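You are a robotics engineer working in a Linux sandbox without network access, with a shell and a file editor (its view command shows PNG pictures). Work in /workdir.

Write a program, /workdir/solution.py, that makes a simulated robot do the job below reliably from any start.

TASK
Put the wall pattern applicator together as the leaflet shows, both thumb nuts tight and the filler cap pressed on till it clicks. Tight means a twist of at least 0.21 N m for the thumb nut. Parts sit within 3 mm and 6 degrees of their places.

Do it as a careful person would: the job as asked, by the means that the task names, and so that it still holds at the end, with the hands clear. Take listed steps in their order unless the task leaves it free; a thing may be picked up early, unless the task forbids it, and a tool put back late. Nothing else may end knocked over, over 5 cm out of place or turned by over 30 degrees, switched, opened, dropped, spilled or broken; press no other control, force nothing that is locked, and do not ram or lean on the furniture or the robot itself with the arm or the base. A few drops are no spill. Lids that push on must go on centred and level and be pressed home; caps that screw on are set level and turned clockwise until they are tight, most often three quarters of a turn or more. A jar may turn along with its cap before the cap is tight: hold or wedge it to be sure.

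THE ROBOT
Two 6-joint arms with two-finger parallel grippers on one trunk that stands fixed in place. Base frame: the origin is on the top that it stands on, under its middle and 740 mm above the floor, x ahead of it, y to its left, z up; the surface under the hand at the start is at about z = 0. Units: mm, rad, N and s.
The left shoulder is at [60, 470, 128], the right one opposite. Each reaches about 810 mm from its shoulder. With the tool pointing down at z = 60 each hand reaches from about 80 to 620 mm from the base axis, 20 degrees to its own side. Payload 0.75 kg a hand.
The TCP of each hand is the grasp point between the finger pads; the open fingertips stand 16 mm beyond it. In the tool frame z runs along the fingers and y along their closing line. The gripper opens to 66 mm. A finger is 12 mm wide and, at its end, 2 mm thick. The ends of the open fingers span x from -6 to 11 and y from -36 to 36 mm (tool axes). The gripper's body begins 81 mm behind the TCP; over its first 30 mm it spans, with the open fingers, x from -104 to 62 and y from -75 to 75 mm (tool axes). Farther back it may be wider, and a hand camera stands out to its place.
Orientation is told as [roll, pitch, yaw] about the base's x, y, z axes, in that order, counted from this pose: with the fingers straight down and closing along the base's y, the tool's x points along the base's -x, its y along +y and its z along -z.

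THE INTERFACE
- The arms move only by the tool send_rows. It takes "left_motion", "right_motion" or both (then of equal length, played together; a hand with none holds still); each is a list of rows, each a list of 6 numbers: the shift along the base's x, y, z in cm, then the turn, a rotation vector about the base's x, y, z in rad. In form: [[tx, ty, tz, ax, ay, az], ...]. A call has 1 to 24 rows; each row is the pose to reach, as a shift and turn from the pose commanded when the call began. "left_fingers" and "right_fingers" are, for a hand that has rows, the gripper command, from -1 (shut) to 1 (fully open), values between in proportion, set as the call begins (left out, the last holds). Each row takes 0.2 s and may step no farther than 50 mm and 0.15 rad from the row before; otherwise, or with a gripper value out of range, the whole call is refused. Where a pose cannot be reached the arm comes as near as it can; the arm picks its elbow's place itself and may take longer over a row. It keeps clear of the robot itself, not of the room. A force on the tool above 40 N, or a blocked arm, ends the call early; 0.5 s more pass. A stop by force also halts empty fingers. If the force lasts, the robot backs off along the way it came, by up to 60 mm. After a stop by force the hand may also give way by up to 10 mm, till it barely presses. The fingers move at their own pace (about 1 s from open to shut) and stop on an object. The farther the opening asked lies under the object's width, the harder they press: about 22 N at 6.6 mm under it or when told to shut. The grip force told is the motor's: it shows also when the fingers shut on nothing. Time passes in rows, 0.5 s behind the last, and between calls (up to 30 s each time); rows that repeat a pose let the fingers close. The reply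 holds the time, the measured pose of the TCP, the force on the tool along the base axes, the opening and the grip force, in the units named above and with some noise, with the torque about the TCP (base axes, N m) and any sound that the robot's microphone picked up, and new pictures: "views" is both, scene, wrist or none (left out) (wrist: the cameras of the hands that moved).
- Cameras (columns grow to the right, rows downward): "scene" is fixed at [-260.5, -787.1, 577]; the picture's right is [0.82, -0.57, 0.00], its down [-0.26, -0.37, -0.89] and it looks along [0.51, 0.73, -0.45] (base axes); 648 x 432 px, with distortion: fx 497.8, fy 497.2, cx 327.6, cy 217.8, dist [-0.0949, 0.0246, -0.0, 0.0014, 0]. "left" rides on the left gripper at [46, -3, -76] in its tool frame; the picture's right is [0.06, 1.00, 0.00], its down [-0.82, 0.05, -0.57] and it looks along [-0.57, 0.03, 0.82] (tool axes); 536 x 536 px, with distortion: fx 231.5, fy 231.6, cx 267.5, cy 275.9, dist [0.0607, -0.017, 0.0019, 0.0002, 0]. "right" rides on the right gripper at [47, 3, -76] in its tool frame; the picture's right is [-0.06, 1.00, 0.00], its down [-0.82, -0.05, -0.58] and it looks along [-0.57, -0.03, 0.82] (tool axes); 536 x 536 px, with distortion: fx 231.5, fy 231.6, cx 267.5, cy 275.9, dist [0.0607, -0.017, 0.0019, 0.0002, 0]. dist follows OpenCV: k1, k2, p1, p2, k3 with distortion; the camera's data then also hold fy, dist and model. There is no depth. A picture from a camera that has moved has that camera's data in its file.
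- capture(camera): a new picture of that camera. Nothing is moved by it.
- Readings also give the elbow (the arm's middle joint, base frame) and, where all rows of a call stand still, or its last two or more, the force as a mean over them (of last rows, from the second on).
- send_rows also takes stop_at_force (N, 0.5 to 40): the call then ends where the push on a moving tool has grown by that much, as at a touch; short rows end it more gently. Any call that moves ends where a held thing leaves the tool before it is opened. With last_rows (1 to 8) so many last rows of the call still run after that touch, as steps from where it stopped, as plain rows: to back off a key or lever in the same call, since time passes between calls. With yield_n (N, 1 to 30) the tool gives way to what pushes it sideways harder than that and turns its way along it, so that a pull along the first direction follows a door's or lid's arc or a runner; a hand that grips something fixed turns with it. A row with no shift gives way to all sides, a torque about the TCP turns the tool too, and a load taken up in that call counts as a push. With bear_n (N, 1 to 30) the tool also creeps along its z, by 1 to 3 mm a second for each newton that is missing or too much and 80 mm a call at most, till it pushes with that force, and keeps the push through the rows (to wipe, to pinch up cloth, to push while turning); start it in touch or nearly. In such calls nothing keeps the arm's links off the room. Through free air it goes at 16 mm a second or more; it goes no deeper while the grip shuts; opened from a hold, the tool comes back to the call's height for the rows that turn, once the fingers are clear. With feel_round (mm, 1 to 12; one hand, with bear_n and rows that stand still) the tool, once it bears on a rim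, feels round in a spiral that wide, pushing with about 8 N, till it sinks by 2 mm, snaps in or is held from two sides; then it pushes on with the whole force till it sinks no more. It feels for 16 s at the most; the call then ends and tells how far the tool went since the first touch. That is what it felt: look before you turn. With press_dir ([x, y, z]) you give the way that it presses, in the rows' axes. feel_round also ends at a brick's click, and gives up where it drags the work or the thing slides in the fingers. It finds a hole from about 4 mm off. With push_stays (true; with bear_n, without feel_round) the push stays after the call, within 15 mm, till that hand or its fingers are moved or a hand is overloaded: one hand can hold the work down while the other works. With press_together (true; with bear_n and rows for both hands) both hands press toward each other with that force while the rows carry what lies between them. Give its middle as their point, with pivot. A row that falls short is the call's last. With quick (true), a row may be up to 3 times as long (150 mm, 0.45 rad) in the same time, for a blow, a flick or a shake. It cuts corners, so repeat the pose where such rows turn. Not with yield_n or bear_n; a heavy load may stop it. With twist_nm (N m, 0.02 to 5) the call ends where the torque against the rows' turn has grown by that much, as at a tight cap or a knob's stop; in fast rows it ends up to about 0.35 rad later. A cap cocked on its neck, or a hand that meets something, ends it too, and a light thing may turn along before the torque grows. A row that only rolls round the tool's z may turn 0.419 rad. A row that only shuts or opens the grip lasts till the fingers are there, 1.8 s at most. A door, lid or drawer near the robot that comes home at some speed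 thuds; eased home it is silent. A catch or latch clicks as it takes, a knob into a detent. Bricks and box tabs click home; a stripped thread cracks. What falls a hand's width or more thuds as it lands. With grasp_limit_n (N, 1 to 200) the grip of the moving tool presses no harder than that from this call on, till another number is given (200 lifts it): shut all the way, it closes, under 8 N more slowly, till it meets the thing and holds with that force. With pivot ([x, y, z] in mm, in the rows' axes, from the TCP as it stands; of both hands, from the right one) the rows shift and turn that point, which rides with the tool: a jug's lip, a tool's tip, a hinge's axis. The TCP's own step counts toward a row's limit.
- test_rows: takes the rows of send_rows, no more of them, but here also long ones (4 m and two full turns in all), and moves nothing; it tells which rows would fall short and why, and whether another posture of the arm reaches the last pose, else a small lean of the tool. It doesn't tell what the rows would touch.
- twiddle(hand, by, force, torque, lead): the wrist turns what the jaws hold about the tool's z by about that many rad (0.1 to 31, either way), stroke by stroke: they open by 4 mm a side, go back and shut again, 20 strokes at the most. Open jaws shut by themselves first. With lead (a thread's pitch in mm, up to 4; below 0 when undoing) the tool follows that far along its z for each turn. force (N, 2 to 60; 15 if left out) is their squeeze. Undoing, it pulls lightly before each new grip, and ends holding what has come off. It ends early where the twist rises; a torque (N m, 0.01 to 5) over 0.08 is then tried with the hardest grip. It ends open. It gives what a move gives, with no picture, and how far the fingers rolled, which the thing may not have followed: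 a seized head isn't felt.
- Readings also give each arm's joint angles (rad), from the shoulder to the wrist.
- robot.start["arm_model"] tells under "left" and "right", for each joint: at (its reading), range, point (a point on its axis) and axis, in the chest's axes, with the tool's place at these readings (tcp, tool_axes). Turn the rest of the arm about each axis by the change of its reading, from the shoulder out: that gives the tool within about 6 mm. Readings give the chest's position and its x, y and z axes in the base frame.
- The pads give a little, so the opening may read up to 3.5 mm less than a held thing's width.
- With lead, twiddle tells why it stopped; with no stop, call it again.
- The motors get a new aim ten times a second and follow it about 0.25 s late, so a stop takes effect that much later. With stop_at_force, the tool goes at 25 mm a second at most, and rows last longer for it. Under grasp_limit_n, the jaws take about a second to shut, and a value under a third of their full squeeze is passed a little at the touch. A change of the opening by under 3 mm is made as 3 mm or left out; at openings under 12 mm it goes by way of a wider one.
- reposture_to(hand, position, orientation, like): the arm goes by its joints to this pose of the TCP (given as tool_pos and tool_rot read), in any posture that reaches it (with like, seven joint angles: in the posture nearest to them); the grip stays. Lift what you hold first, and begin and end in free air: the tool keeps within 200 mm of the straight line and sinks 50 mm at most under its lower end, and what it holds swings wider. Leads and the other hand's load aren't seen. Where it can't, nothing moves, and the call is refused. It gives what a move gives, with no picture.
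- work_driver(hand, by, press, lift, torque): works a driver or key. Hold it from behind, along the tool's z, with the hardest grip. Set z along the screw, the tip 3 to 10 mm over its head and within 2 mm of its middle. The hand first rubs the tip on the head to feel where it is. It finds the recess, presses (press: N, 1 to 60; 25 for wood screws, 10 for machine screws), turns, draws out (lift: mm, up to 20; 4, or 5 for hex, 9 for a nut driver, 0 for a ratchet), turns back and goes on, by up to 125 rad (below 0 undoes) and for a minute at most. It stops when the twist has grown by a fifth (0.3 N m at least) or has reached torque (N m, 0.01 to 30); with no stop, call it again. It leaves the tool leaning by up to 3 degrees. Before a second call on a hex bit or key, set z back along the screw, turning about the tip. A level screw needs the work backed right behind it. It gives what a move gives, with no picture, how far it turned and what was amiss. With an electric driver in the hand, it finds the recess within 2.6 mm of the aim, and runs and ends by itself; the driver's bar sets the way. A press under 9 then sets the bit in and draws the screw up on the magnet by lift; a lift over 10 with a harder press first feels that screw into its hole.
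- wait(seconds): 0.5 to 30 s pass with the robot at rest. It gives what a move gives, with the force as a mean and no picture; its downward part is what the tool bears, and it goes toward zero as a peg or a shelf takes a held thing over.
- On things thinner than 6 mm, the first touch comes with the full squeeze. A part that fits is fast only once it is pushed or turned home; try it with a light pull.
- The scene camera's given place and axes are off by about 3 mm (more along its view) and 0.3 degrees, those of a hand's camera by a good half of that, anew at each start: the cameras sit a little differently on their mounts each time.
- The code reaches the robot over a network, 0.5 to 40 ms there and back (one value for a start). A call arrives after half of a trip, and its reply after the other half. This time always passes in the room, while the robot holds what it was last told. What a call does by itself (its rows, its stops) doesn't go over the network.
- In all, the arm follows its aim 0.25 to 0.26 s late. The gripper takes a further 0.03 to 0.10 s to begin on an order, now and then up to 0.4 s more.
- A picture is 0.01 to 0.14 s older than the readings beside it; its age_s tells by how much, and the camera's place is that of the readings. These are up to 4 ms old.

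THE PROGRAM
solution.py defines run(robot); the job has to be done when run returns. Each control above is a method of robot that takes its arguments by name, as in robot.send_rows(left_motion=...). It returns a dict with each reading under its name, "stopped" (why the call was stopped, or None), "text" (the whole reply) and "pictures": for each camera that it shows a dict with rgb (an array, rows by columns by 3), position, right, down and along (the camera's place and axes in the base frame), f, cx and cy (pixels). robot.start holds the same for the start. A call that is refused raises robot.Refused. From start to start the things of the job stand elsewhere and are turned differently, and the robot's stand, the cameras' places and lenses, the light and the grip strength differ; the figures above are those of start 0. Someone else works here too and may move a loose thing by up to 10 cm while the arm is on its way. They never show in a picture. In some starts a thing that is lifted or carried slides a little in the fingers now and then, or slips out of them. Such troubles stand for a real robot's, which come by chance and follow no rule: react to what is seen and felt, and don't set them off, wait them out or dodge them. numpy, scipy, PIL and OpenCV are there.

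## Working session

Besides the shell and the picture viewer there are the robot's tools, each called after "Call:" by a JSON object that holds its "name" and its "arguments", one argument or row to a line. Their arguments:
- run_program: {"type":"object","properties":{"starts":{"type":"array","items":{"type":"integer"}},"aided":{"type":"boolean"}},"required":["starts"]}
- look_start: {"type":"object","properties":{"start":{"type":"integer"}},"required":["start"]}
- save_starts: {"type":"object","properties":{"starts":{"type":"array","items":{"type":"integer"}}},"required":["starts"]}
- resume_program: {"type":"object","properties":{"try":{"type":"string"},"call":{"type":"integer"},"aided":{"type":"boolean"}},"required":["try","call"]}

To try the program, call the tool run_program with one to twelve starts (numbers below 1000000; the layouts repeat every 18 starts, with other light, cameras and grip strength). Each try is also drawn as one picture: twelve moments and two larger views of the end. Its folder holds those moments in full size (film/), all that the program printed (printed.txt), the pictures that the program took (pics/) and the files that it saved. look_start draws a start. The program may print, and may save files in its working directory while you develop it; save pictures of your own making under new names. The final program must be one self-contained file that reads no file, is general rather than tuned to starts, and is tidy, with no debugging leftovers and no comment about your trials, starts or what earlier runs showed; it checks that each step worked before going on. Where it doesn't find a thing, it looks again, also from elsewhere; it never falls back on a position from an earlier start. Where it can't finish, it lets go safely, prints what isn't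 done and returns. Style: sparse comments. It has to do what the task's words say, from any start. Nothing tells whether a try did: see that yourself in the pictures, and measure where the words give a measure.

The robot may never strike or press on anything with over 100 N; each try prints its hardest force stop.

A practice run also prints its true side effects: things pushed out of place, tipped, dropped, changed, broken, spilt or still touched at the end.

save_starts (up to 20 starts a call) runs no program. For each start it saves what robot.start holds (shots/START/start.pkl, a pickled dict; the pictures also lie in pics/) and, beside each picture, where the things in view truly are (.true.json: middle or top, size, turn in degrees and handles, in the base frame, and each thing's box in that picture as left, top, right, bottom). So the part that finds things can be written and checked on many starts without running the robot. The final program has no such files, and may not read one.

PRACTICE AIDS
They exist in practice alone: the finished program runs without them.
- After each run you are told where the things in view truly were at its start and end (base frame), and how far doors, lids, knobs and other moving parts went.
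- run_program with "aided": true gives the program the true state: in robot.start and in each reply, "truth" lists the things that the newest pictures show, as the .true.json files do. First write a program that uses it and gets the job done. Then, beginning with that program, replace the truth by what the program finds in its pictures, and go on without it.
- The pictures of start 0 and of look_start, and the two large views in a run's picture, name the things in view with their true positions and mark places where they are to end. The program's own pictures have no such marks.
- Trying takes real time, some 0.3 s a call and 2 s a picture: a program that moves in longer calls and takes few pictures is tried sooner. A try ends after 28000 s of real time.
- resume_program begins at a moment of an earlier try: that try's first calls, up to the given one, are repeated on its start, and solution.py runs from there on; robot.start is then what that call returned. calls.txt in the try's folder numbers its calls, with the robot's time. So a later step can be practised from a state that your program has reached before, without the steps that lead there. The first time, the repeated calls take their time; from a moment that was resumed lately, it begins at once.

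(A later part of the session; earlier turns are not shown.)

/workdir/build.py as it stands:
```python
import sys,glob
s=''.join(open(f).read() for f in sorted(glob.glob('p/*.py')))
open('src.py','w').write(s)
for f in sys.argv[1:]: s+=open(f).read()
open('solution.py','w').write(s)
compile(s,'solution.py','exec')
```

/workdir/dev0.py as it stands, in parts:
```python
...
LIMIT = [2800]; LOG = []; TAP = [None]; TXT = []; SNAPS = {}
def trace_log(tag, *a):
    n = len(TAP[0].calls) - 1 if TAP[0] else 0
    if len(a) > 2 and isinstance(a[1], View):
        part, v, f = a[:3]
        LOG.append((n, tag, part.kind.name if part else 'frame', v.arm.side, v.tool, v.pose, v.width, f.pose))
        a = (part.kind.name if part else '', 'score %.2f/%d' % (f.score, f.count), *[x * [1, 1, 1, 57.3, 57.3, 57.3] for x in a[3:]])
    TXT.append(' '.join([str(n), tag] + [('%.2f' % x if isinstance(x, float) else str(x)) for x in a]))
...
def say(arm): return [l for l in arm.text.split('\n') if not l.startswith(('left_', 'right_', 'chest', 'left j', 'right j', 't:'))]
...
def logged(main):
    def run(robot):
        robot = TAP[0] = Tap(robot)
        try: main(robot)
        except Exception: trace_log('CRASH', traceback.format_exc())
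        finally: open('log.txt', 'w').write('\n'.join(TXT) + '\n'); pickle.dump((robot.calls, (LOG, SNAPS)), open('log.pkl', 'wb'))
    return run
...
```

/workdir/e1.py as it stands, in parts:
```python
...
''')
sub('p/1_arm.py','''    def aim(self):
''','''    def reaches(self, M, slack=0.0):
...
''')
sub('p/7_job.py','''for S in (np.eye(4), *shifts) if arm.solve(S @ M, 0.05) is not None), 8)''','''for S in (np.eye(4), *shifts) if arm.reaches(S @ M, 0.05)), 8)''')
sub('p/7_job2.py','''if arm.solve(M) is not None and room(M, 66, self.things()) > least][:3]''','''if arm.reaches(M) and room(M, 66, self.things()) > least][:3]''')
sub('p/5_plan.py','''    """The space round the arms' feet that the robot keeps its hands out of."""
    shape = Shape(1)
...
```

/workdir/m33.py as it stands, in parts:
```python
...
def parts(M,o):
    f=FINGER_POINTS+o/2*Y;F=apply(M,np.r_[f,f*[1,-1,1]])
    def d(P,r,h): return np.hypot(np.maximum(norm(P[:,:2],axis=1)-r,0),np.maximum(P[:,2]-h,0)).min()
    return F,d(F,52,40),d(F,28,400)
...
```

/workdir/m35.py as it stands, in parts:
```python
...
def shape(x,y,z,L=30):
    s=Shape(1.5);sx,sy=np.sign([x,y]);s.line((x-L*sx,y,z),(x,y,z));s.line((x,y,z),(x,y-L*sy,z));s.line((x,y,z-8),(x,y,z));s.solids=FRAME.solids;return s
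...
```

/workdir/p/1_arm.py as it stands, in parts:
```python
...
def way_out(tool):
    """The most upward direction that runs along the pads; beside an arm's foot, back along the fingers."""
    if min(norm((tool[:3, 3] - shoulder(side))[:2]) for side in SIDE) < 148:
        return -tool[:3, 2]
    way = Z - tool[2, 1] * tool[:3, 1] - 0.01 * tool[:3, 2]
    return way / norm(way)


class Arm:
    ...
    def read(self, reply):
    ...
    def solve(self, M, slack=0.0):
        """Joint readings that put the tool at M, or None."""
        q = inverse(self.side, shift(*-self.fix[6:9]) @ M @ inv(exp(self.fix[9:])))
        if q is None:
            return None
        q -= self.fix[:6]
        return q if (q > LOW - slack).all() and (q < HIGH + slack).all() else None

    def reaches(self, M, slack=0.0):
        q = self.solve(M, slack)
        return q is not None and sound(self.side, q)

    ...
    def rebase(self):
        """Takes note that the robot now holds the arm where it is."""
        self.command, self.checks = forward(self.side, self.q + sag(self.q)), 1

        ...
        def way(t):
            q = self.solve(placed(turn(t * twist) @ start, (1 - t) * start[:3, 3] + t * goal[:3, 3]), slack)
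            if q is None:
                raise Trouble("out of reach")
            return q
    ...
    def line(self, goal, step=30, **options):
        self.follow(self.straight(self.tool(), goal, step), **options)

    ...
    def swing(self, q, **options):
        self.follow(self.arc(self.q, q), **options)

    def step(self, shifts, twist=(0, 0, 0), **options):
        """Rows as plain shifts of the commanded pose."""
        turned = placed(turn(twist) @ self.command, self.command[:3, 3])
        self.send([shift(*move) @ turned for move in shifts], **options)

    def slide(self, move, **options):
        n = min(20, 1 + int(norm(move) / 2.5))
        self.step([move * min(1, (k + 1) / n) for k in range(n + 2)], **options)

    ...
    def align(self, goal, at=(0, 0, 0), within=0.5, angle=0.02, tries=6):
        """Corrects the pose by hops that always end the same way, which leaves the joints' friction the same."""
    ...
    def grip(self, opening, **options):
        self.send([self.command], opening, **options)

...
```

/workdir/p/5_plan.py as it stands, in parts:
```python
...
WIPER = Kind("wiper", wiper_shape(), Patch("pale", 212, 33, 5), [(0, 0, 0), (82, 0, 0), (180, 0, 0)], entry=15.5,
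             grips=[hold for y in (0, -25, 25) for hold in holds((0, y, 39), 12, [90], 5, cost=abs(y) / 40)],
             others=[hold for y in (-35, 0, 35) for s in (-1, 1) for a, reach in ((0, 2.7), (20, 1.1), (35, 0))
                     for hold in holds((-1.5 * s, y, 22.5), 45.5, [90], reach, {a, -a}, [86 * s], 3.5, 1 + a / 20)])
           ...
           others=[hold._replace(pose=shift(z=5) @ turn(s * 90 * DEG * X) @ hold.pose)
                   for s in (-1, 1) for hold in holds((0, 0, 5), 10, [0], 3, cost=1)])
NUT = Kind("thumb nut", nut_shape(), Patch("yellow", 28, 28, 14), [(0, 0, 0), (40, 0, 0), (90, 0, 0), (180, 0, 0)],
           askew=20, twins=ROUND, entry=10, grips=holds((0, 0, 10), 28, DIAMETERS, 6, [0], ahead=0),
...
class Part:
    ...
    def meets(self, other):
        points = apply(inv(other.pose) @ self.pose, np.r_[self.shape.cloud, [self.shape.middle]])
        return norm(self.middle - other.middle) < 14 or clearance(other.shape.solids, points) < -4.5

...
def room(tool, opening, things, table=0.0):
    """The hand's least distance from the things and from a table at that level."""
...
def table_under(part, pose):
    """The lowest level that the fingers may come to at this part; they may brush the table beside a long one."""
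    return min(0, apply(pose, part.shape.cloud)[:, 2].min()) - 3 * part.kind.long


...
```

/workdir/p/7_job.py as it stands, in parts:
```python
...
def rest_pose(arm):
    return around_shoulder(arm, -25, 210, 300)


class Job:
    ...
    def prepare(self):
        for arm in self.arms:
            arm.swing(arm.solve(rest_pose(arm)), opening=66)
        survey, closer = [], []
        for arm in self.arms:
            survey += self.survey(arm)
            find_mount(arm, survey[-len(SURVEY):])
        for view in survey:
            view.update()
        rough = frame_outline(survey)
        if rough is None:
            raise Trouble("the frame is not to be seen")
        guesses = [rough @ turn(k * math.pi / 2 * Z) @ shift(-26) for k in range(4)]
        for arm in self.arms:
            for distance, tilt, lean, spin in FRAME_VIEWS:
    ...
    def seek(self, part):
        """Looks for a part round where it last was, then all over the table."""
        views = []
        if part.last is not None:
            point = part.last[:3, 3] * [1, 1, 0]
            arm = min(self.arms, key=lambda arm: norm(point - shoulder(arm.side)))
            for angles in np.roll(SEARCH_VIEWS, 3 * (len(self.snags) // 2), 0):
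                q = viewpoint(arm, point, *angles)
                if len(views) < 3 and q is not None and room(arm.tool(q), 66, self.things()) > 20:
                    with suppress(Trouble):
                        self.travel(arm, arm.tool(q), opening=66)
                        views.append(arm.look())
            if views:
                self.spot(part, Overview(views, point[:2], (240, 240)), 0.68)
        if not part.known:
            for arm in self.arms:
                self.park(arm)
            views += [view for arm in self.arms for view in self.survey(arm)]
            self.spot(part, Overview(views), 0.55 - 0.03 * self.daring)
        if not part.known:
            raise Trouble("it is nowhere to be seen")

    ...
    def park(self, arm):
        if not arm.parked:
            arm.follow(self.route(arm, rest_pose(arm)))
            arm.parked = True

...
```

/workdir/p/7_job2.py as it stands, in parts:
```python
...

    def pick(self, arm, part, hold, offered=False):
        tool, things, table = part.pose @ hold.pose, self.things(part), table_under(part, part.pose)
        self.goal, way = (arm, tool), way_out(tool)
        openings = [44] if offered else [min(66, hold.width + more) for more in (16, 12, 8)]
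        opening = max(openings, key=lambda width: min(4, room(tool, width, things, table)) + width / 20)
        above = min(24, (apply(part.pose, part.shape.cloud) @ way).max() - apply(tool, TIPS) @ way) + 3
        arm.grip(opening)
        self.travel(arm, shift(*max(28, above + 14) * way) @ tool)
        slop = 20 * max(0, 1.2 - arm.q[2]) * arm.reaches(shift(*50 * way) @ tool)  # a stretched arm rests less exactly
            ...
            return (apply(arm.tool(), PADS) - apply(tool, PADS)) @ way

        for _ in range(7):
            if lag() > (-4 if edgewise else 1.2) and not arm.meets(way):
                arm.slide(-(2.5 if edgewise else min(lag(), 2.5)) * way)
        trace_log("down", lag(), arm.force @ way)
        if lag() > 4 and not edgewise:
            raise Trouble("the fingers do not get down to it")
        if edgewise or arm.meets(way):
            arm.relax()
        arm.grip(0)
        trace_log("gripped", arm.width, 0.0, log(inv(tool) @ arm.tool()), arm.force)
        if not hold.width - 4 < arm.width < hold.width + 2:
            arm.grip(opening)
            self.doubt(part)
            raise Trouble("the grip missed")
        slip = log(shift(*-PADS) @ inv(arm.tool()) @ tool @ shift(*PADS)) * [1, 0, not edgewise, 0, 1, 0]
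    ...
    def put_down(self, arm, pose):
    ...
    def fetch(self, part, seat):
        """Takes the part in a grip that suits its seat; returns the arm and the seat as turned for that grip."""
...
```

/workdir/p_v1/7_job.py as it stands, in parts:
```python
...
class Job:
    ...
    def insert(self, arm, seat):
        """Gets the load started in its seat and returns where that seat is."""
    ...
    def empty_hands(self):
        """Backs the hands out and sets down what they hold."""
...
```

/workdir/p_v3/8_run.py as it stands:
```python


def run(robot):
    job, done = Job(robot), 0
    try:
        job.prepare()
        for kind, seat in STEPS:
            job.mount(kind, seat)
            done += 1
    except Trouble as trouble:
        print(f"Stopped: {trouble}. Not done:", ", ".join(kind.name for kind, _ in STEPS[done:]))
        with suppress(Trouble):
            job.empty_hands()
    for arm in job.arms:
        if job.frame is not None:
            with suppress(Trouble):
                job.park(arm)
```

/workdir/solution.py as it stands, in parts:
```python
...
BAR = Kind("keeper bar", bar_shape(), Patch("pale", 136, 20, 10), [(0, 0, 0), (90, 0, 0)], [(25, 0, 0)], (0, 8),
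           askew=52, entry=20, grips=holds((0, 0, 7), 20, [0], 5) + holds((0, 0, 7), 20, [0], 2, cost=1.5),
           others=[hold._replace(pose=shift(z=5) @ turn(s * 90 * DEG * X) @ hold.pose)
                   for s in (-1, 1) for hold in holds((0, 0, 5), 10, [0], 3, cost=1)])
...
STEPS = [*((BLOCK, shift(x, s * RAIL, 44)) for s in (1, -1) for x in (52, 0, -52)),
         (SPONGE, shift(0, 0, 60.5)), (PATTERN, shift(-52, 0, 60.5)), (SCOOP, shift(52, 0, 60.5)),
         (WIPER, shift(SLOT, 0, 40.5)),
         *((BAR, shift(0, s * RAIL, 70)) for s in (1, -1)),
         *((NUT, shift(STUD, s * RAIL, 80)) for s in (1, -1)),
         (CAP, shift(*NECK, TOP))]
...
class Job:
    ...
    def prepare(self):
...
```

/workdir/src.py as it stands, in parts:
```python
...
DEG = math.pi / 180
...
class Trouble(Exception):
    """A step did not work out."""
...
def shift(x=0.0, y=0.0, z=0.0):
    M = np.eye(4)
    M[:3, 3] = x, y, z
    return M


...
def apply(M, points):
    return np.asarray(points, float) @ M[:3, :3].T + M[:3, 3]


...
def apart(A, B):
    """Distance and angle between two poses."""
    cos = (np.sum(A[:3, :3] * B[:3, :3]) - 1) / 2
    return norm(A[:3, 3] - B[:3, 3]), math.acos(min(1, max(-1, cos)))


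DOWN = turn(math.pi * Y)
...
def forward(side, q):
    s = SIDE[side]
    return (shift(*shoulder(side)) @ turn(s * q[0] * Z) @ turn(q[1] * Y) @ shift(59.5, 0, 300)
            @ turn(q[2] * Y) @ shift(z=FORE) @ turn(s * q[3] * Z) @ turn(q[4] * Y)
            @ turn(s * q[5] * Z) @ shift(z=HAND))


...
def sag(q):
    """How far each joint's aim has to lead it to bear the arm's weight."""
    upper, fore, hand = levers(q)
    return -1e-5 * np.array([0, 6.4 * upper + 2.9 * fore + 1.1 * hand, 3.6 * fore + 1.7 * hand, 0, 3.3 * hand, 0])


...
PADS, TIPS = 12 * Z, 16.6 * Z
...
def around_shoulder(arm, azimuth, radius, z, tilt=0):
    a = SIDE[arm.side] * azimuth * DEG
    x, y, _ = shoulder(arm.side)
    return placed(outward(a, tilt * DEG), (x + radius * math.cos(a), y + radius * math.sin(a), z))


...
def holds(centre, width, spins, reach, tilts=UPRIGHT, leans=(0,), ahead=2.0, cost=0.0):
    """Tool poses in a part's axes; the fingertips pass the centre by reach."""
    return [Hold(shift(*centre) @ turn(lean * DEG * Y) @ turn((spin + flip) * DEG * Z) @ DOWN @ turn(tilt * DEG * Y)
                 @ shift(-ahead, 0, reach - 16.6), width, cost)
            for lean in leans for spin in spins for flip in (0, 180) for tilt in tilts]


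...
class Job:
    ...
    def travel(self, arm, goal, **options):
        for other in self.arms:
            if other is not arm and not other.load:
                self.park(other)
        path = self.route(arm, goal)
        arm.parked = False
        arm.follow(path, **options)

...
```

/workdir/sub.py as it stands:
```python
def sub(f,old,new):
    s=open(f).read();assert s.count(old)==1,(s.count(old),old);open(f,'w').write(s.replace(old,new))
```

View /workdir/v/a.png

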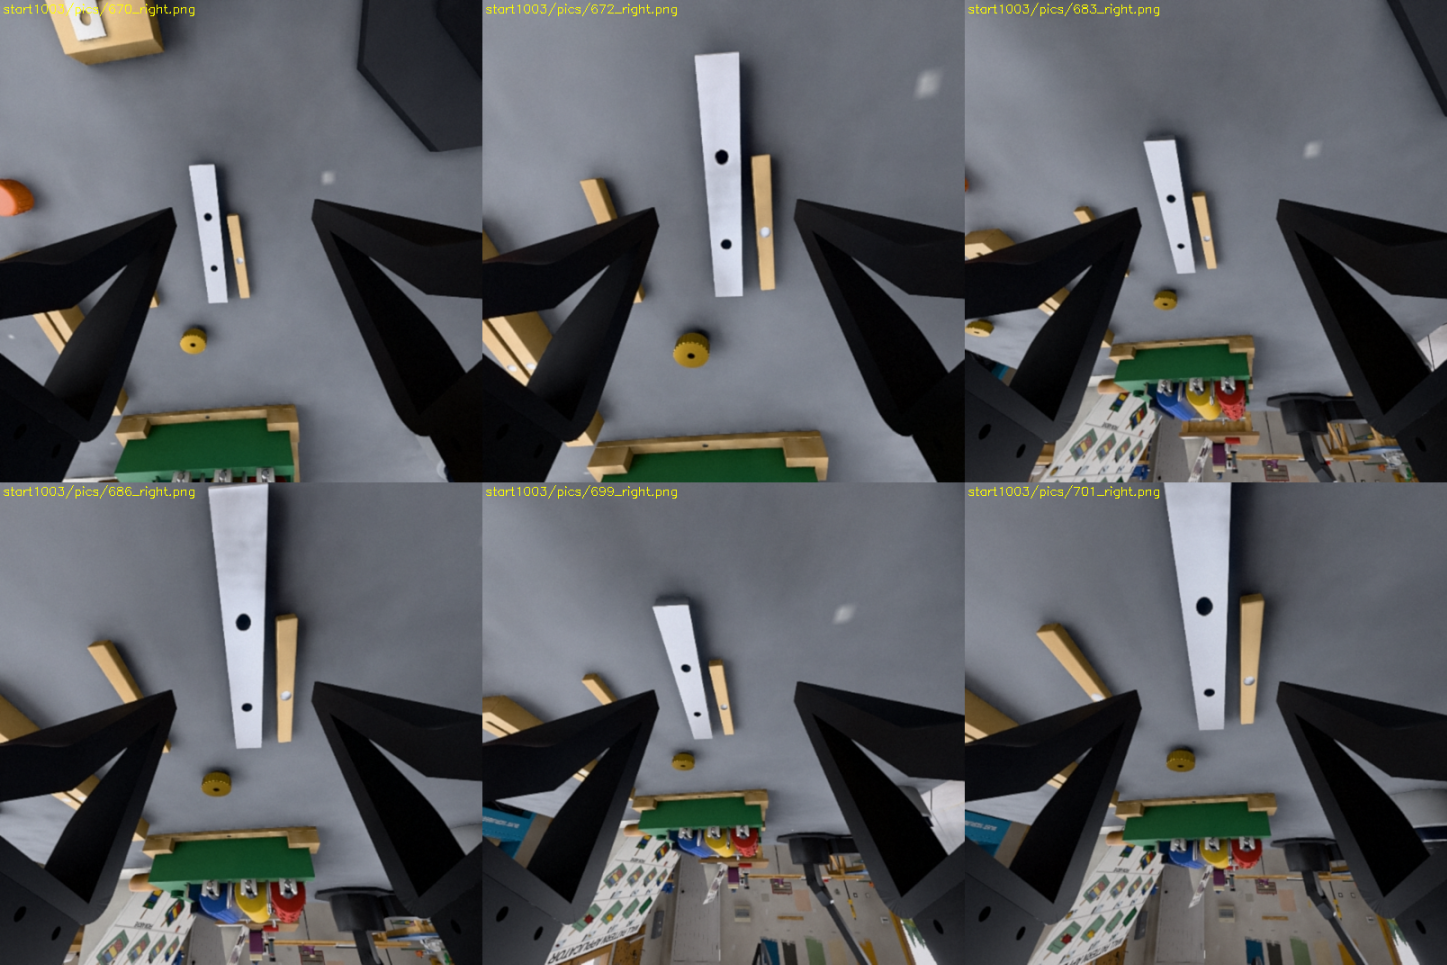

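```bash
cd /workdir; cat p/6_find.py; cat dev0.py dev1.py
```

```text
# ---------------------------------------------------------------- finding things

CELL = 3


class Overview:
    """The tints that some views show, as seen from straight above."""

    def __init__(self, views, centre=(360, 0), reach=(390, 640)):
        self.views, self.levels = views, {}
        spans = (np.arange(c - r, c + r, CELL) for c, r in zip(centre, reach))
        self.cells = np.stack(np.meshgrid(*spans, indexing="ij"), -1)

    def layer(self, tint, z):
        if z not in self.levels:
            grid = np.dstack([self.cells, np.full(self.cells.shape[:2], z)])
            total, weights = 0, 1e-9
            for view in self.views:
                pixels = view.pixels(grid)
                tints = view.tints_at(pixels)
                weight = view.sample(view.free, pixels) * (300 / norm(grid - view.eye, axis=-1)) ** 4
                weight *= 1 - 0.9 * tints[..., TINTS["green"]]
                total, weights = total + tints * weight[..., None], weights + weight
            self.levels[z] = (total / weights[..., None]).astype(np.float16)
        return self.levels[z][..., TINTS[tint]].astype(np.float32)

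    def covered(self, things, z, margin=0):
        """The cells where the things reach above the level z."""
        mask = np.zeros(self.cells.shape[:2], np.uint8)
        for shape, M in things:
            for corners in shape.bulks:
                corners = apply(M, corners)
                if corners[:, 2].max() > z:
                    cells = np.round((corners[:, :2] - self.cells[0, 0]) / CELL).astype(np.int32)
                    cv2.fillConvexPoly(mask, cv2.convexHull(cells[:, ::-1].copy()), 1)
        return cv2.dilate(mask, np.ones((2 * margin + 1,) * 2)) > 0

    def peaks(self, patch, lift, count, things):
        """Poses where the tint stands out in the patch's outline, off the things, with how well it does."""
        z = patch.level + lift
        layer, bare = self.layer(patch.tint, z), self.layer("bare", z)
        span = np.arange(-(patch.length // 2 // CELL) - 4, patch.length // 2 // CELL + 5) * CELL
        x, y = np.meshgrid(span, span, indexing="ij")
        yaws = np.arange(0, 180, 3) * DEG if patch.length > patch.width else [0]
        merits = []
        for a in yaws:
            along, across = x * math.cos(a) + y * math.sin(a), y * math.cos(a) - x * math.sin(a)
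            out = np.maximum(abs(along) - patch.length / 2, abs(across) - patch.width / 2)
            out = out if len(yaws) > 1 else np.hypot(x, y) - patch.width / 2
            inner, ring = out < -1, (out > 3) & (out < 10)
            merits.append(cv2.filter2D(layer, -1, inner / inner.sum() - ring / ring.sum())
                          * cv2.filter2D(0.5 + 0.5 * bare, -1, ring / ring.sum()))
        merit, yaw = np.max(merits, 0) * ~self.covered(things, lift + 9), np.argmax(merits, 0)
        tops = np.argwhere((merit >= cv2.dilate(merit, np.ones((9, 9)))) & (merit > 0.05))
        tops = sorted(map(tuple, tops), key=lambda top: -merit[top])[:count]
        return [(merit[top], shift(*self.cells[top], lift) @ turn(yaws[yaw[top]] * Z)) for top in tops]

    def clutter(self, things):
        """Whatever else stands on the table, as clouds of points."""
        clouds = []
        for z, top in (5, 8), (14, 18), (35, 38), (50, 60):
            mask = ((self.layer("bare", z) < 0.25) & ~self.covered(things, 0, 3 + z // 3)).astype(np.uint8)
            mask = cv2.morphologyEx(mask, cv2.MORPH_OPEN, np.ones((3, 3)))
            inside = cv2.erode(mask, np.ones((3, 3)))
            inside[::4, ::4] = 0
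            clouds += [(*cell, top) for cell in self.cells[mask > inside]]
        clouds, shapes = np.array(clouds, float).reshape(-1, 3), []
        for tile in np.unique(clouds[:, :2] // 150, axis=0):
            shapes.append(Shape(1))
            shapes[-1].cloud = clouds[(clouds[:, :2] // 150 == tile).all(1)]
        return shapes


def evidence(found):
    """How strongly a fit speaks for its pose; parts mostly stand upright."""
    return (found.score - 0.4) * math.sqrt(found.count) * (1.15 if found.pose[2, 2] > 0.95 else 1)


def recognise(kind, guesses, views, blinds):
    """The guess that fits best in the nearest views, and how well; the views need not quite agree."""
    middle = apply(guesses[0], kind.shape.middle)
    outline = apply(guesses[0], kind.shape.cloud[::7])

    def worth(view):
        return (view.shows(outline) & ~hidden(blinds, view.eye, outline, 0)).mean() ** 3 / norm(view.eye - middle)

    views = [view for view in sorted(views, key=worth)[-3:] if worth(view) > 1e-4]
    if not views:
        return 0, guesses[0]
    upright = [M for M in guesses if M[2, 2] > 0.95]
    trials = [[fit(kind.shape, search(kind.shape, [M], [view], 3, 1)[0], [view], [2, 2, 0.3, 0.01, 0.01, 0.08],
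                   (2, 1.5), blinds, shift(*apply(M, kind.shape.middle))) for view in views]
              for some in (upright, [M for M in guesses if M[2, 2] <= 0.95])
              for M in search(kind.shape, some, views, 15 if kind.long else 9, 1.5, 2, slack=2)]
    fits = max(trials, key=lambda fits: sum(map(evidence, fits)))
    return np.mean([found.score * found.count / (found.count + 5) for found in fits]), fits[-1].pose


def candidates(kind, count, overview, lifts, things, blinds):
    """Poses in which the overview may show things of that kind, each with its merit."""
    found = []
    for lift in lifts:
        for merit, M in overview.peaks(kind.patch, lift, 3 * count + 3, things):
            score, pose = recognise(kind, [M @ stance for stance in kind.stances], overview.views, blinds)
            found.append((score * min(1, 0.4 + 2 * merit) + 0.25 * merit - 0.05 * (lift not in kind.lifts), pose))
    return found


def measure(part, views, blinds):
    """The part's pose from close by, whichever way it lies."""
    kind, shape, middle = part.kind, part.shape, part.middle
    x, y, _ = (part.pose @ inv(kind.lengthwise))[:3, 0]
    foot = shift(*middle[:2], apply(part.pose, shape.cloud)[:, 2].min()) @ turn(math.atan2(y, x) * Z)
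    swings = (-0.03, 0, 0.03) if kind.long else (-0.12, 0, 0.12)
    near = [shift(*middle + z * Z) @ turn(a * Z) @ shift(*-middle) @ part.pose for a in swings for z in range(-8, 9, 4)]
    far = [shift(z=z) @ foot @ stance for stance in kind.stances for z in (-3, 3, -foot[2, 3])[:2 + (foot[2, 3] > 6)]]

    def fitted(M, tilts=(0.005, 0.005), reaches=(4, 3, 2, 1.5)):
        return fit(shape, M, views, [4, 4, 4, *tilts, 0.2], reaches, blinds, placed(foot, apply(M, shape.middle)))

    guesses = search(shape, near, views, 14, 1) + search(shape, far, views, 14, 1, 4)
    best = max(map(fitted, guesses), key=evidence)
    pivot = placed(foot, apply(best.pose, shape.middle))
    roll = 0.005 if kind is BAR and np.abs(best.pose[2, 1:3]).min() < 0.2 else 0.2
    tips = [0 * X, roll * X, -roll * X, *(s * (0.05 if kind.long else 0.2) * Y for s in (-1, 1))]
    tipped = [pivot @ turn(tip) @ inv(pivot) @ best.pose for tip in tips]
    if best.score < 0.6 and not kind.long:
        anyhow = [shift(*middle[:2], 1) @ kind.grounded(turn(v)) for v in Rotation.random(1200, 1).as_rotvec()]
        tipped += search(shape, anyhow, views, 14, 1.5, 12)
    tipped = max((fitted(M, (roll, 0.2), (7, 5, 3, 2, 1.5)) for M in tipped), key=evidence)
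    if evidence(tipped) > (1.5 if kind is WIPER else 1.12) * evidence(best) + 0.5 * (not kind.long):
        best = tipped

    def explained(found):
        sunk = min(0, apply(found.pose, shape.cloud)[:, 2].min())
        return ((found.score - (0.15 if kind is NUT else 0.4)) * found.count - sunk ** 2 / 8
                + 2 * found.pose[:3, 2] @ part.pose[:3, 2])

    # end for end, a small part has much the same outline; the edges within it decide
    ends = [best.pose @ shift(z=2 * shape.middle[2] + z) @ turn(math.pi * X) for z in (0, 6, -6) if not kind.long]
    ends = [found for found in (fitted(M, (0.02, 0.02)) for M in ends) if found.score > 0.45]
    return max([best, *ends], key=explained)


import pickle, traceback
np.set_printoptions(precision=2, suppress=True, linewidth=170)
class Tap:
    """records every call"""
    def __init__(s, robot):
        s.r = robot; s.start = robot.start; s.Refused = robot.Refused; s.calls = [('start', {}, s.strip(robot.start))]
    def strip(s, d):
        d = dict(d)
        if d.get('pictures'): d['pictures'] = {k: {**v, 'rgb': cv2.imencode('.png', v['rgb'])[1]} for k, v in d['pictures'].items()}
        return d
    def __getattr__(s, name):
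        def f(**kw):
            r = getattr(s.r, name)(**kw); s.calls.append((name, kw, s.strip(r)))
            if (r.get('t') or 0) > LIMIT[0]: raise RuntimeError('dev time limit')
            return r
        return f
LIMIT = [2800]; LOG = []; TAP = [None]; TXT = []; SNAPS = {}
def trace_log(tag, *a):
    n = len(TAP[0].calls) - 1 if TAP[0] else 0
    if len(a) > 2 and isinstance(a[1], View):
        part, v, f = a[:3]
        LOG.append((n, tag, part.kind.name if part else 'frame', v.arm.side, v.tool, v.pose, v.width, f.pose))
        a = (part.kind.name if part else '', 'score %.2f/%d' % (f.score, f.count), *[x * [1, 1, 1, 57.3, 57.3, 57.3] for x in a[3:]])
    TXT.append(' '.join([str(n), tag] + [('%.2f' % x if isinstance(x, float) else str(x)) for x in a]))
KINDS = {'bearing block': BLOCK, 'keeper bar': BAR, 'paint wiper': WIPER, 'thumb nut': NUT, 'filler cap': CAP, 'pattern roller': PATTERN, 'sponge roller': SPONGE, 'scoop roller': SCOOP}
def say(arm): return [l for l in arm.text.split('\n') if not l.startswith(('left_', 'right_', 'chest', 'left j', 'right j', 't:'))]
def truth_near(point):
    T = [c[2]['truth'] for c in TAP[0].calls if 'truth' in c[2]][-32:] if TAP[0] else []
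    for some in T[::-1]:
        t = min(some, key=lambda t: norm(np.array(t['centre']) - point), default=None)
        if t and norm(np.array(t['centre']) - point) < 25: return '%s %s yaw %s tilt %s' % (t['name'], t['centre'], t['yaw'], t['tilt'])
def snapshot(job):
    return dict(frame=job.frame.tolist(), parts=[(None if p.pose is None else p.pose.tolist(), p.known, p.seated) for p in job.parts],
                arms=[dict(fix=a.fix.tolist(), mount=a.mount.tolist(), command=a.command.tolist(), parked=a.parked) for a in job.arms],
                clutter=[c.cloud.astype(int).tolist() for c in job.clutter], decoys={k: v.astype(int).tolist() for k, v in job.decoys.items() if k != 'bare'})
def restore(robot, S):
    job = Job.__new__(Job); job.frame = np.array(S['frame']); job.arms = []; job.letdowns = []; job.snags = []; job.goal = (None, None); job.clutter = []; job.daring = 0
    job.parts = [Part(kind) for kind, _ in STEPS] + [Part(STAND)]
    for p, (M, known, seated) in zip(job.parts, S['parts']): p.pose, p.known, p.seated = None if M is None else np.array(M), known, seated; p.last = p.pose
    job.decoys = {k: np.array(v, float).reshape(-1, 2) for k, v in S.get('decoys', {t: [] for t in TINTS}).items()}
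    for c in S['clutter']:
        if c: job.clutter.append(Shape(1)); job.clutter[-1].cloud = np.array(c, float)
    for side, A in zip(SIDE, S['arms']):
        a = Arm.__new__(Arm); a.robot, a.side, a.clicked, a.origin = robot, side, False, None; a.read(robot.start); a.checks = 2; a.sightings = []; a.load = a.hold = a.held = None
        a.fix, a.mount, a.command, a.parked = np.array(A['fix']), np.array(A['mount']), np.array(A['command']), A['parked']; job.arms.append(a)
    return job
_mount = Job.mount
def mount(job, kind, seat):
    C = TAP[0].calls; n = max(k for k, c in enumerate(C) if c[0] not in ('capture', 'test_rows')); step = next(k for k, s in enumerate(STEPS) if s[1] is seat)
    SNAPS[step] = dict(snapshot(job), call=n, step=step); trace_log('STEP', step, kind.name, 't', C[n][2]['t'])
    return _mount(job, kind, seat)
Job.mount = mount
def logged(main):
    def run(robot):
        robot = TAP[0] = Tap(robot)
        try: main(robot)
        except Exception: trace_log('CRASH', traceback.format_exc())
        finally: open('log.txt', 'w').write('\n'.join(TXT) + '\n'); pickle.dump((robot.calls, (LOG, SNAPS)), open('log.pkl', 'wb'))
    return run
run = logged(run)
def main(robot):
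    job = Job(robot); job.prepare()
    for kind, seat in STEPS:
        try: job.mount(kind, seat)
        except Trouble as e: print('FAILED', kind.name, e); trace_log('FAILED', kind.name, e); job.empty_hands()
    for arm in job.arms: job.park(arm)
run = logged(main)
```

```bash
cd /workdir; cp -r p p_v4
cat sub.py; python3 - <<'E'
from sub import sub
sub('p/1_arm.py', '''    def step(self, shifts, twist''', '''    def reposture(self, q):
        """Goes to these very joints; rows could bend a straight elbow the wrong way."""
        M = forward(self.side, q)
        angles = Rotation.from_matrix((M @ DOWN)[:3, :3]).as_euler("xyz")
        with suppress(self.robot.Refused):
            self.read(self.robot.reposture_to(hand=self.side, position=M[:3, 3].tolist(), orientation=angles.tolist(),
                                              like=np.insert(q, 2, 0).tolist()))
            self.command = M
            if self.stopped:
                self.rebase()

    def step(self, shifts, twist''')
sub('p/7_job.py', '''        for arm in self.arms:
            arm.swing(arm.solve(rest_pose(arm)), opening=66)
        survey, closer''', '''        for arm in self.arms:
            for radius in 350, 420, 280:
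                if arm.q[2] < 0.9:
                    arm.reposture(arm.solve(around_shoulder(arm, arm.q[0] / DEG, radius, 280)))
            arm.swing(arm.solve(rest_pose(arm)), opening=66)
        survey, closer''')
sub('p/8_run.py', '''        with suppress(Trouble):
            job.empty_hands()
    for arm in job.arms:
        if job.frame is not None:
            with suppress(Trouble):
                job.park(arm)''', '''    if job.frame is not None:
        with suppress(Trouble):
            job.empty_hands()
        for arm in job.arms:
            with suppress(Trouble):
                job.park(arm)''')
E
cat > dev5.py <<'E'
def main(robot):
    job = Job(robot)
    for arm in job.arms:
        print(arm.side, 'start', arm.q)
        for radius in 350, 420, 280:
            if arm.q[2] < 0.9:
                q = arm.solve(around_shoulder(arm, arm.q[0] / DEG, radius, 280))
                arm.reposture(q); print('want', q, 'got', arm.q, 'lead', (q - arm.q - sag(arm.q)) * 1000, say(arm), TAP[0].calls[-1][2]['t'])
        q = arm.solve(rest_pose(arm)); arm.swing(q, opening=66); print('rest miss', (arm.q - q) * 1000, apart(arm.command, forward(arm.side, q + sag(q))))
run = logged(main)
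E
python3 build.py dev0.py dev5.py
```

```text
def sub(f,old,new):
    s=open(f).read();assert s.count(old)==1,(s.count(old),old);open(f,'w').write(s.replace(old,new))
```

Call:
{"name": "run_program", "arguments": {
  "starts": [1004,9,17,0],
  "aided": true
}}

```text
start 1004: the program ran to its end; ended at 10 s after 3 calls; force stops 0; side effects: none; picture: runs/038_start1004/film.png
truly, at the start (base frame, mm): bearing block middle [130.0, -15.0, 13.0], turned 92.0 degrees; bearing block middle [179.0, -215.0, 13.0], turned 106.0 degrees; bearing block middle [182.0, -116.0, 13.0], turned 71.0 degrees; bearing block middle [235.0, -371.0, 13.0], turned -179.0 degrees; bearing block middle [319.0, -158.0, 13.0], turned -175.0 degrees; bearing block middle [196.0, -318.0, 13.0], turned 169.0 degrees; pattern roller middle [350.0, 375.0, 40.0], turned -90.0 degrees; sponge roller middle [440.0, 375.0, 40.0], turned -90.0 degrees; scoop roller middle [260.0, 375.0, 40.0], turned -90.0 degrees; keeper bar middle [373.0, -377.0, 9.0], turned 175.0 degrees; keeper bar middle [607.0, -205.0, 5.0], turned 171.0 degrees; paint wiper middle [461.0, -210.0, 28.0], turned -90.0 degrees; thumb nut middle [86.0, -188.0, 8.0], turned 72.0 degrees; thumb nut middle [285.0, -111.0, 8.0], turned 0.0 degrees; filler cap middle [313.0, -217.0, 8.0], turned -106.0 degrees; applicator frame middle [387.0, 80.0, 48.0], turned -90.0 degrees
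truly, at the end (base frame, mm): bearing block middle [130.0, -15.0, 13.0], turned 92.0 degrees; bearing block middle [179.0, -215.0, 13.0], turned 106.0 degrees; bearing block middle [182.0, -116.0, 13.0], turned 71.0 degrees; bearing block middle [235.0, -371.0, 13.0], turned -179.0 degrees; bearing block middle [319.0, -158.0, 13.0], turned -175.0 degrees; bearing block middle [196.0, -318.0, 13.0], turned 169.0 degrees; pattern roller middle [350.0, 375.0, 40.0], turned -90.0 degrees; sponge roller middle [440.0, 375.0, 40.0], turned -90.0 degrees; scoop roller middle [260.0, 375.0, 40.0], turned -90.0 degrees; keeper bar middle [373.0, -377.0, 9.0], turned 175.0 degrees; keeper bar middle [607.0, -205.0, 5.0], turned 171.0 degrees; paint wiper middle [461.0, -210.0, 28.0], turned -90.0 degrees; thumb nut middle [86.0, -188.0, 8.0], turned 72.0 degrees; thumb nut middle [285.0, -111.0, 8.0], turned 0.0 degrees; filler cap middle [313.0, -217.0, 8.0], turned -106.0 degrees; concealed hinge middle [283.0, -587.0, 26.0], turned -90.0 degrees
left start [1.12 0.88 0.16 0.   2.12 1.11]
want [ 1.12 -0.02  1.42 -0.    1.74 -0.  ] got [1.12 0.01 1.42 0.   1.74 0.01] lead [  0.42 -11.24  10.38  -0.23  -2.22  -8.61] [] 2.2
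rest miss [-0.64 -0.19  0.83 -0.    1.36 -0.97] (np.float64(3.4229839173821164), 0.006389507686816349)
right start [ 0.85 -0.07  1.36  0.    1.86  0.85]
rest miss [-3.46 -1.07  1.13 -4.14 -0.09 -9.84] (np.float64(3.0772040729719388), 0.004012403924781521)

start 9: the program ran to its end; ended at 8 s after 3 calls; force stops 0; side effects: none; picture: runs/038_start9/film.png
truly, at the start (base frame, mm): bearing block middle [83.0, -38.0, 13.0], turned -145.0 degrees; bearing block middle [329.0, -416.0, 13.0], turned 113.0 degrees; bearing block middle [4.0, -313.0, 13.0], turned -132.0 degrees; bearing block middle [202.0, -244.0, 13.0], turned 3.0 degrees; bearing block middle [130.0, -44.0, 13.0], turned 37.0 degrees; bearing block middle [104.0, -86.0, 13.0], turned -11.0 degrees; pattern roller middle [301.0, 225.0, 40.0], turned -90.0 degrees; sponge roller middle [391.0, 225.0, 40.0], turned -90.0 degrees; scoop roller middle [211.0, 225.0, 40.0], turned -90.0 degrees; keeper bar middle [60.0, -261.0, 5.0], turned 77.0 degrees; keeper bar middle [349.0, -511.0, 5.0], turned -6.0 degrees; paint wiper middle [478.0, -314.0, 5.0], turned 98.0 degrees; thumb nut middle [331.0, -259.0, 8.0], turned -84.0 degrees; thumb nut middle [252.0, -409.0, 8.0], turned -74.0 degrees; filler cap middle [279.0, -288.0, 8.0], turned 69.0 degrees; applicator frame middle [337.0, -70.0, 48.0], turned -90.0 degrees
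truly, at the end (base frame, mm): bearing block middle [83.0, -38.0, 13.0], turned -145.0 degrees; bearing block middle [329.0, -416.0, 13.0], turned 113.0 degrees; bearing block middle [4.0, -313.0, 13.0], turned -132.0 degrees; bearing block middle [202.0, -244.0, 13.0], turned 3.0 degrees; bearing block middle [130.0, -44.0, 13.0], turned 37.0 degrees; bearing block middle [104.0, -86.0, 13.0], turned -11.0 degrees; pattern roller middle [301.0, 225.0, 40.0], turned -90.0 degrees; sponge roller middle [391.0, 225.0, 40.0], turned -90.0 degrees; scoop roller middle [211.0, 225.0, 40.0], turned -90.0 degrees; keeper bar middle [60.0, -261.0, 5.0], turned 77.0 degrees; keeper bar middle [349.0, -511.0, 5.0], turned -6.0 degrees; paint wiper middle [478.0, -314.0, 5.0], turned 98.0 degrees; thumb nut middle [331.0, -259.0, 8.0], turned -84.0 degrees; thumb nut middle [252.0, -409.0, 8.0], turned -74.0 degrees; filler cap middle [279.0, -288.0, 8.0], turned 69.0 degrees; concealed hinge middle [232.0, -643.0, 26.0], turned -90.0 degrees
left start [1.12 0.84 0.23 0.   2.09 1.11]
want [ 1.12 -0.02  1.42 -0.    1.74 -0.  ] got [1.12 0.01 1.42 0.   1.74 0.01] lead [ -0.7  -11.02   9.48  -0.24   0.47  -9.73] [] 2.1
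rest miss [ 5.07 -0.05  0.05 -3.09  5.01  2.93] (np.float64(3.467833068633991), 0.007476342687392264)
right start [ 0.21 -0.24  1.69 -0.    1.71  0.2 ]
rest miss [-2.65 -1.33  1.65  2.05  3.68 -5.45] (np.float64(3.301795499280953), 0.006584980938544685)

start 17: the program ran to its end; ended at 9 s after 3 calls; force stops 0; side effects: none; picture: runs/038_start17/film.png
truly, at the start (base frame, mm): bearing block middle [183.0, -193.0, 13.0], turned -128.0 degrees; bearing block middle [522.0, -330.0, 13.0], turned -152.0 degrees; bearing block middle [341.0, -231.0, 13.0], turned 67.0 degrees; bearing block middle [551.0, -271.0, 13.0], turned 150.0 degrees; bearing block middle [148.0, -70.0, 13.0], turned 20.0 degrees; bearing block middle [324.0, -492.0, 13.0], turned 148.0 degrees; pattern roller middle [351.0, 275.0, 40.0], turned -90.0 degrees; sponge roller middle [441.0, 275.0, 40.0], turned -90.0 degrees; scoop roller middle [261.0, 275.0, 40.0], turned -90.0 degrees; keeper bar middle [110.0, -269.0, 5.0], turned 26.0 degrees; keeper bar middle [280.0, -363.0, 12.0], turned -73.0 degrees; paint wiper middle [461.0, -310.0, 28.0], turned -90.0 degrees; thumb nut middle [603.0, -245.0, 8.0], turned 30.0 degrees; thumb nut middle [618.0, -175.0, 8.0], turned 65.0 degrees; filler cap middle [158.0, -141.0, 8.0], turned 146.0 degrees; applicator frame middle [387.0, -20.0, 48.0], turned -90.0 degrees
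truly, at the end (base frame, mm): bearing block middle [183.0, -193.0, 13.0], turned -128.0 degrees; bearing block middle [522.0, -330.0, 13.0], turned -152.0 degrees; bearing block middle [341.0, -231.0, 13.0], turned 67.0 degrees; bearing block middle [551.0, -271.0, 13.0], turned 150.0 degrees; bearing block middle [148.0, -70.0, 13.0], turned 20.0 degrees; bearing block middle [324.0, -492.0, 13.0], turned 148.0 degrees; pattern roller middle [351.0, 275.0, 40.0], turned -90.0 degrees; sponge roller middle [441.0, 275.0, 40.0], turned -90.0 degrees; scoop roller middle [261.0, 275.0, 40.0], turned -90.0 degrees; keeper bar middle [110.0, -269.0, 5.0], turned 26.0 degrees; keeper bar middle [280.0, -363.0, 12.0], turned -73.0 degrees; paint wiper middle [461.0, -310.0, 28.0], turned -90.0 degrees; thumb nut middle [603.0, -245.0, 8.0], turned 30.0 degrees; thumb nut middle [618.0, -175.0, 8.0], turned 65.0 degrees; filler cap middle [158.0, -141.0, 8.0], turned 146.0 degrees; concealed hinge middle [282.0, -593.0, 26.0], turned -90.0 degrees
left start [0.98 0.85 0.22 0.   2.1  0.98]
want [ 0.98 -0.02  1.42 -0.    1.74  0.  ] got [0.98 0.   1.42 0.   1.74 0.01] lead [ 2.   -8.36  5.88 -0.17  1.37 -7.03] [] 2.1
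rest miss [ 5.47  2.45  2.02 -2.08  0.52 -3.39] (np.float64(3.106082026477615), 0.006339436932794687)
right start [ 0.56  0.05  1.51 -0.    1.61  0.56]
rest miss [13.08  3.06  3.65 -2.04 -0.7   3.23] (np.float64(3.1186047334842737), 0.007310357106575458)

start 0: the program ran to its end; ended at 8 s after 3 calls; force stops 0; side effects: none; picture: runs/038_start0/film.png
truly, at the start (base frame, mm): bearing block middle [219.0, -264.0, 13.0], turned 48.0 degrees; bearing block middle [549.0, -219.0, 13.0], turned -92.0 degrees; bearing block middle [115.0, -191.0, 13.0], turned -117.0 degrees; bearing block middle [62.0, -175.0, 13.0], turned -22.0 degrees; bearing block middle [322.0, -322.0, 13.0], turned -143.0 degrees; bearing block middle [384.0, -97.0, 13.0], turned -116.0 degrees; pattern roller middle [351.0, 375.0, 40.0], turned -90.0 degrees; sponge roller middle [441.0, 375.0, 40.0], turned -90.0 degrees; scoop roller middle [261.0, 375.0, 40.0], turned -90.0 degrees; keeper bar middle [436.0, -403.0, 5.0], turned 70.0 degrees; keeper bar middle [299.0, -157.0, 5.0], turned -165.0 degrees; paint wiper middle [461.0, -210.0, 28.0], turned -90.0 degrees; thumb nut middle [610.0, -180.0, 8.0], turned 58.0 degrees; thumb nut middle [135.0, 62.0, 8.0], turned 88.0 degrees; filler cap middle [584.0, -39.0, 8.0], turned -50.0 degrees; applicator frame middle [387.0, 80.0, 48.0], turned -90.0 degrees
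truly, at the end (base frame, mm): bearing block middle [219.0, -264.0, 13.0], turned 48.0 degrees; bearing block middle [549.0, -219.0, 13.0], turned -92.0 degrees; bearing block middle [115.0, -191.0, 13.0], turned -117.0 degrees; bearing block middle [62.0, -175.0, 13.0], turned -22.0 degrees; bearing block middle [322.0, -322.0, 13.0], turned -143.0 degrees; bearing block middle [384.0, -97.0, 13.0], turned -116.0 degrees; pattern roller middle [351.0, 375.0, 40.0], turned -90.0 degrees; sponge roller middle [441.0, 375.0, 40.0], turned -90.0 degrees; scoop roller middle [261.0, 375.0, 40.0], turned -90.0 degrees; keeper bar middle [436.0, -403.0, 5.0], turned 70.0 degrees; keeper bar middle [299.0, -157.0, 5.0], turned -165.0 degrees; paint wiper middle [461.0, -210.0, 28.0], turned -90.0 degrees; thumb nut middle [610.0, -180.0, 8.0], turned 58.0 degrees; thumb nut middle [135.0, 62.0, 8.0], turned 88.0 degrees; filler cap middle [584.0, -39.0, 8.0], turned -50.0 degrees; concealed hinge middle [282.0, -587.0, 26.0], turned -90.0 degrees
left start [0.96 0.61 0.68 0.   1.88 0.95]
want [ 0.96 -0.02  1.42  0.    1.74 -0.  ] got [0.96 0.01 1.42 0.   1.74 0.01] lead [  0.41 -12.69  11.44  -0.17  -3.83  -6.05] [] 1.6
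rest miss [ 1.42  3.67 -2.64 -4.12  5.98  2.01] (np.float64(3.103116564961126), 0.007406857152783794)
right start [ 0.54 -0.03  1.51  0.    1.69  0.54]
rest miss [ 0.15  0.52  5.83 -2.08 -3.35 -3.71] (np.float64(3.5772510157286015), 0.006579926004670662)
```

```bash
cd /workdir; cat dev4.py; python3 - <<'E'
from sub import sub
s=open('p/7_job2.py').read()
a=s.index('    def pick(self'); b=s.index('        if edgewise or arm.meets(way):')
new='''    def descend(self, arm, tool, above, opening, firmly):
        """Brings the open fingers down to the pose from so far above; returns how far the pads stay short of it."""
        way = way_out(tool)

        def lag():
            return (apply(arm.tool(), PADS) - apply(tool, PADS)) @ way

        arm.line(shift(*(above + 5) * way) @ tool, 10)
        if arm.width > opening + 1.5:
            arm.grip(opening)
        miss = arm.align(shift(*above * way) @ tool, PADS, 0.8)
        arm.slide(-(above + miss @ way - 2) * way)
        for _ in range(7):
            if lag() > (-4 if firmly else 1.2) and not arm.meets(way):
                arm.slide(-(2.5 if firmly else min(lag(), 2.5)) * way)
        trace_log("down", lag(), arm.force @ way, arm.width)
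        return lag()

    def pick(self, arm, part, hold, offered=False):
        tool, things, table = part.pose @ hold.pose, self.things(part), table_under(part, part.pose)
        self.goal, way = (arm, tool), way_out(tool)
        openings = [44] if offered else [min(66, hold.width + more) for more in (16, 12, 8)]
        opening = max(openings, key=lambda width: min(4, room(tool, width, things, table)) + width / 20)
        above = min(24, (apply(part.pose, part.shape.cloud) @ way).max() - apply(tool, TIPS) @ way) + 3
        arm.grip(opening)
        self.travel(arm, shift(*max(28, above + 14) * way) @ tool)
        slop = 20 * max(0, 1.2 - arm.q[2]) * arm.reaches(shift(*50 * way) @ tool)  # a stretched arm rests less exactly
        start = 22 if offered else above + slop if slop or opening < hold.width + 16 else 12
        edgewise = hold.width > 40 and part.kind is WIPER  # the thin blade is caught only with the tips on the table
        if self.descend(arm, tool, start, opening, edgewise) > 4 and not edgewise:
            # a finger may have landed on something beside the part
            if offered or self.descend(arm, tool, above + slop, hold.width + 6, False) > 4:
                raise Trouble("the fingers do not get down to it")
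'''
open('p/7_job2.py','w').write(s[:a]+new+s[b:])
sub('p/5_plan.py','''                   for s in (-1, 1) for hold in holds((0, 0, 5), 10, [0], 3, cost=1)])''','''                   for s in (-1, 1) for hold in holds((0, 0, 5), 10, [0], 3, cost=1)]
           + [hold for x in (-44, 44) for hold in holds((x, 0, 7), 20, [0], 5, (-30, 0, 30), cost=2)])''')
E
grep -n "def bar_shape" -A12 p/3_parts.py; grep -h "down " runs/034_*/log.txt runs/035_*/log.txt | awk '$2=="down"{print int($3+0.5)}' | sort -n | uniq -c
```

```text
# test harness: takes up the flat wiper with several holds, then seats it from a tilted hold
def main(robot):
    job = Job(robot); job.prepare(); wiper = job.parts[9]; trace_log('STEP', 9, 'wiper')
    for tilt in 0, 20, 35, 0:
        try:
            if not wiper.known: job.seek(wiper)
            takes = job.some(wiper, [m for m in job.takes(wiper) if m.hold.width > 40 and abs(m.hold.cost - 1 - tilt / 20) < .01], 1)
            trace_log('TEST', tilt, [(m.arm.side, m.cost, m.hold.pose[1, 3]) for m in takes])
            for m in takes:
                job.sight(m.arm, wiper, wiper.pose @ m.hold.pose)
                job.pick(m.arm, wiper, m.hold); m.arm.withdraw(45)
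                job.put_down(m.arm, m.arm.origin)
        except Trouble as e: trace_log('TROUBLE', e); job.empty_hands()
    if int(abs(job.frame[0, 3]) * 1000) % 3: WIPER.holds = [h for h in WIPER.holds if h.width < 40 or h.cost > 1.5]
    try: job.mount(*STEPS[9])
    except Trouble as e: print('FAILED', e); trace_log('FAILED', e); job.empty_hands()
LIMIT[0] = 900
run = logged(main)
84:def bar_shape():
85-    shape = Shape(3)
86-    shape.box((-68, -10, 0), (68, 10, 10), drawn=True)
87-    for x, z in itertools.product((STUD, PIN), (0, 10)):
88-        shape.circle((x, 0, z), 3.5, 16)
89-    return shape
90-
91-
92-def nut_shape():
93-    shape = Shape(2)
94-    shape.barrel((0, 0, 6), 14.1, 10, 4)
95-    shape.barrel((0, 0, 0), 7, 6, 2)
96-    for z, radius, n in (6, 14.1, 30), (16, 14.1, 30), (16, 3, 14), (0, 3, 14), (0, 7, 20), (6, 7, 20):
      1 -2
      2 -1
    146 0
     54 1
      2 2
      9 3
      5 4
      3 5
     10 6
     10 7
      1 8
      1 9
      1 11
```

```bash
cd /workdir; python3 - <<'E'
from sub import sub
sub('p/7_job2.py','if arm.width > opening + 1.5:','if arm.width > opening + 3:')
E
for f in runs/034_*/log.txt; do awk -v f=$f '$2=="STEP"{s=$3" "$4} $2=="down" && $3>2.5{print f, s, $0}' $f; done
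cat > dev6.py <<'E'
# test harness: fetches each bar as planned, then again with its middle barred
def main(robot):
    job = Job(robot); job.prepare()
    for k in 10, 11:
        bar = job.parts[k]
        for barred in (0, 1) if TAP[0].start['left_tool_pos'][1] == FIRST else (1,):
            trace_log('STEP', k, 'bar', barred)
            try:
                job.snags = [(arm, bar.pose @ BAR.grips[6].pose) for arm in job.arms] * 5 * barred
                arm, seat = job.fetch(bar, STEPS[k][1])
                job.travel(arm, shift(z=60) @ arm.tool())
                job.put_down(arm, arm.origin)
            except Trouble as e: trace_log('TROUBLE', e); job.empty_hands()
LIMIT[0] = 900
FIRST = 0
run = logged(main)
E
sed -i 's/(0, 1) if TAP.*else (1,):/0, 1:/' dev6.py; python3 build.py dev0.py dev6.py; grep -n "for barred" solution.py
```

```text
runs/034_start273/log.txt 9 wiper 544 down 7.10 14.09
runs/034_start273/log.txt 9 wiper 791 down 11.29 10.60
runs/034_start273/log.txt 13 thumb 1227 down 8.63 21.65
runs/034_start273/log.txt 13 thumb 1293 down 7.41 19.11
runs/034_start275/log.txt 11 keeper 492 down 3.98 24.06
runs/034_start276/log.txt 9 wiper 456 down 4.32 4.50
runs/034_start277/log.txt 9 wiper 366 down 2.62 18.04
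runs/034_start279/log.txt 9 wiper 367 down 4.99 18.62
2157:        for barred in 0, 1:
```

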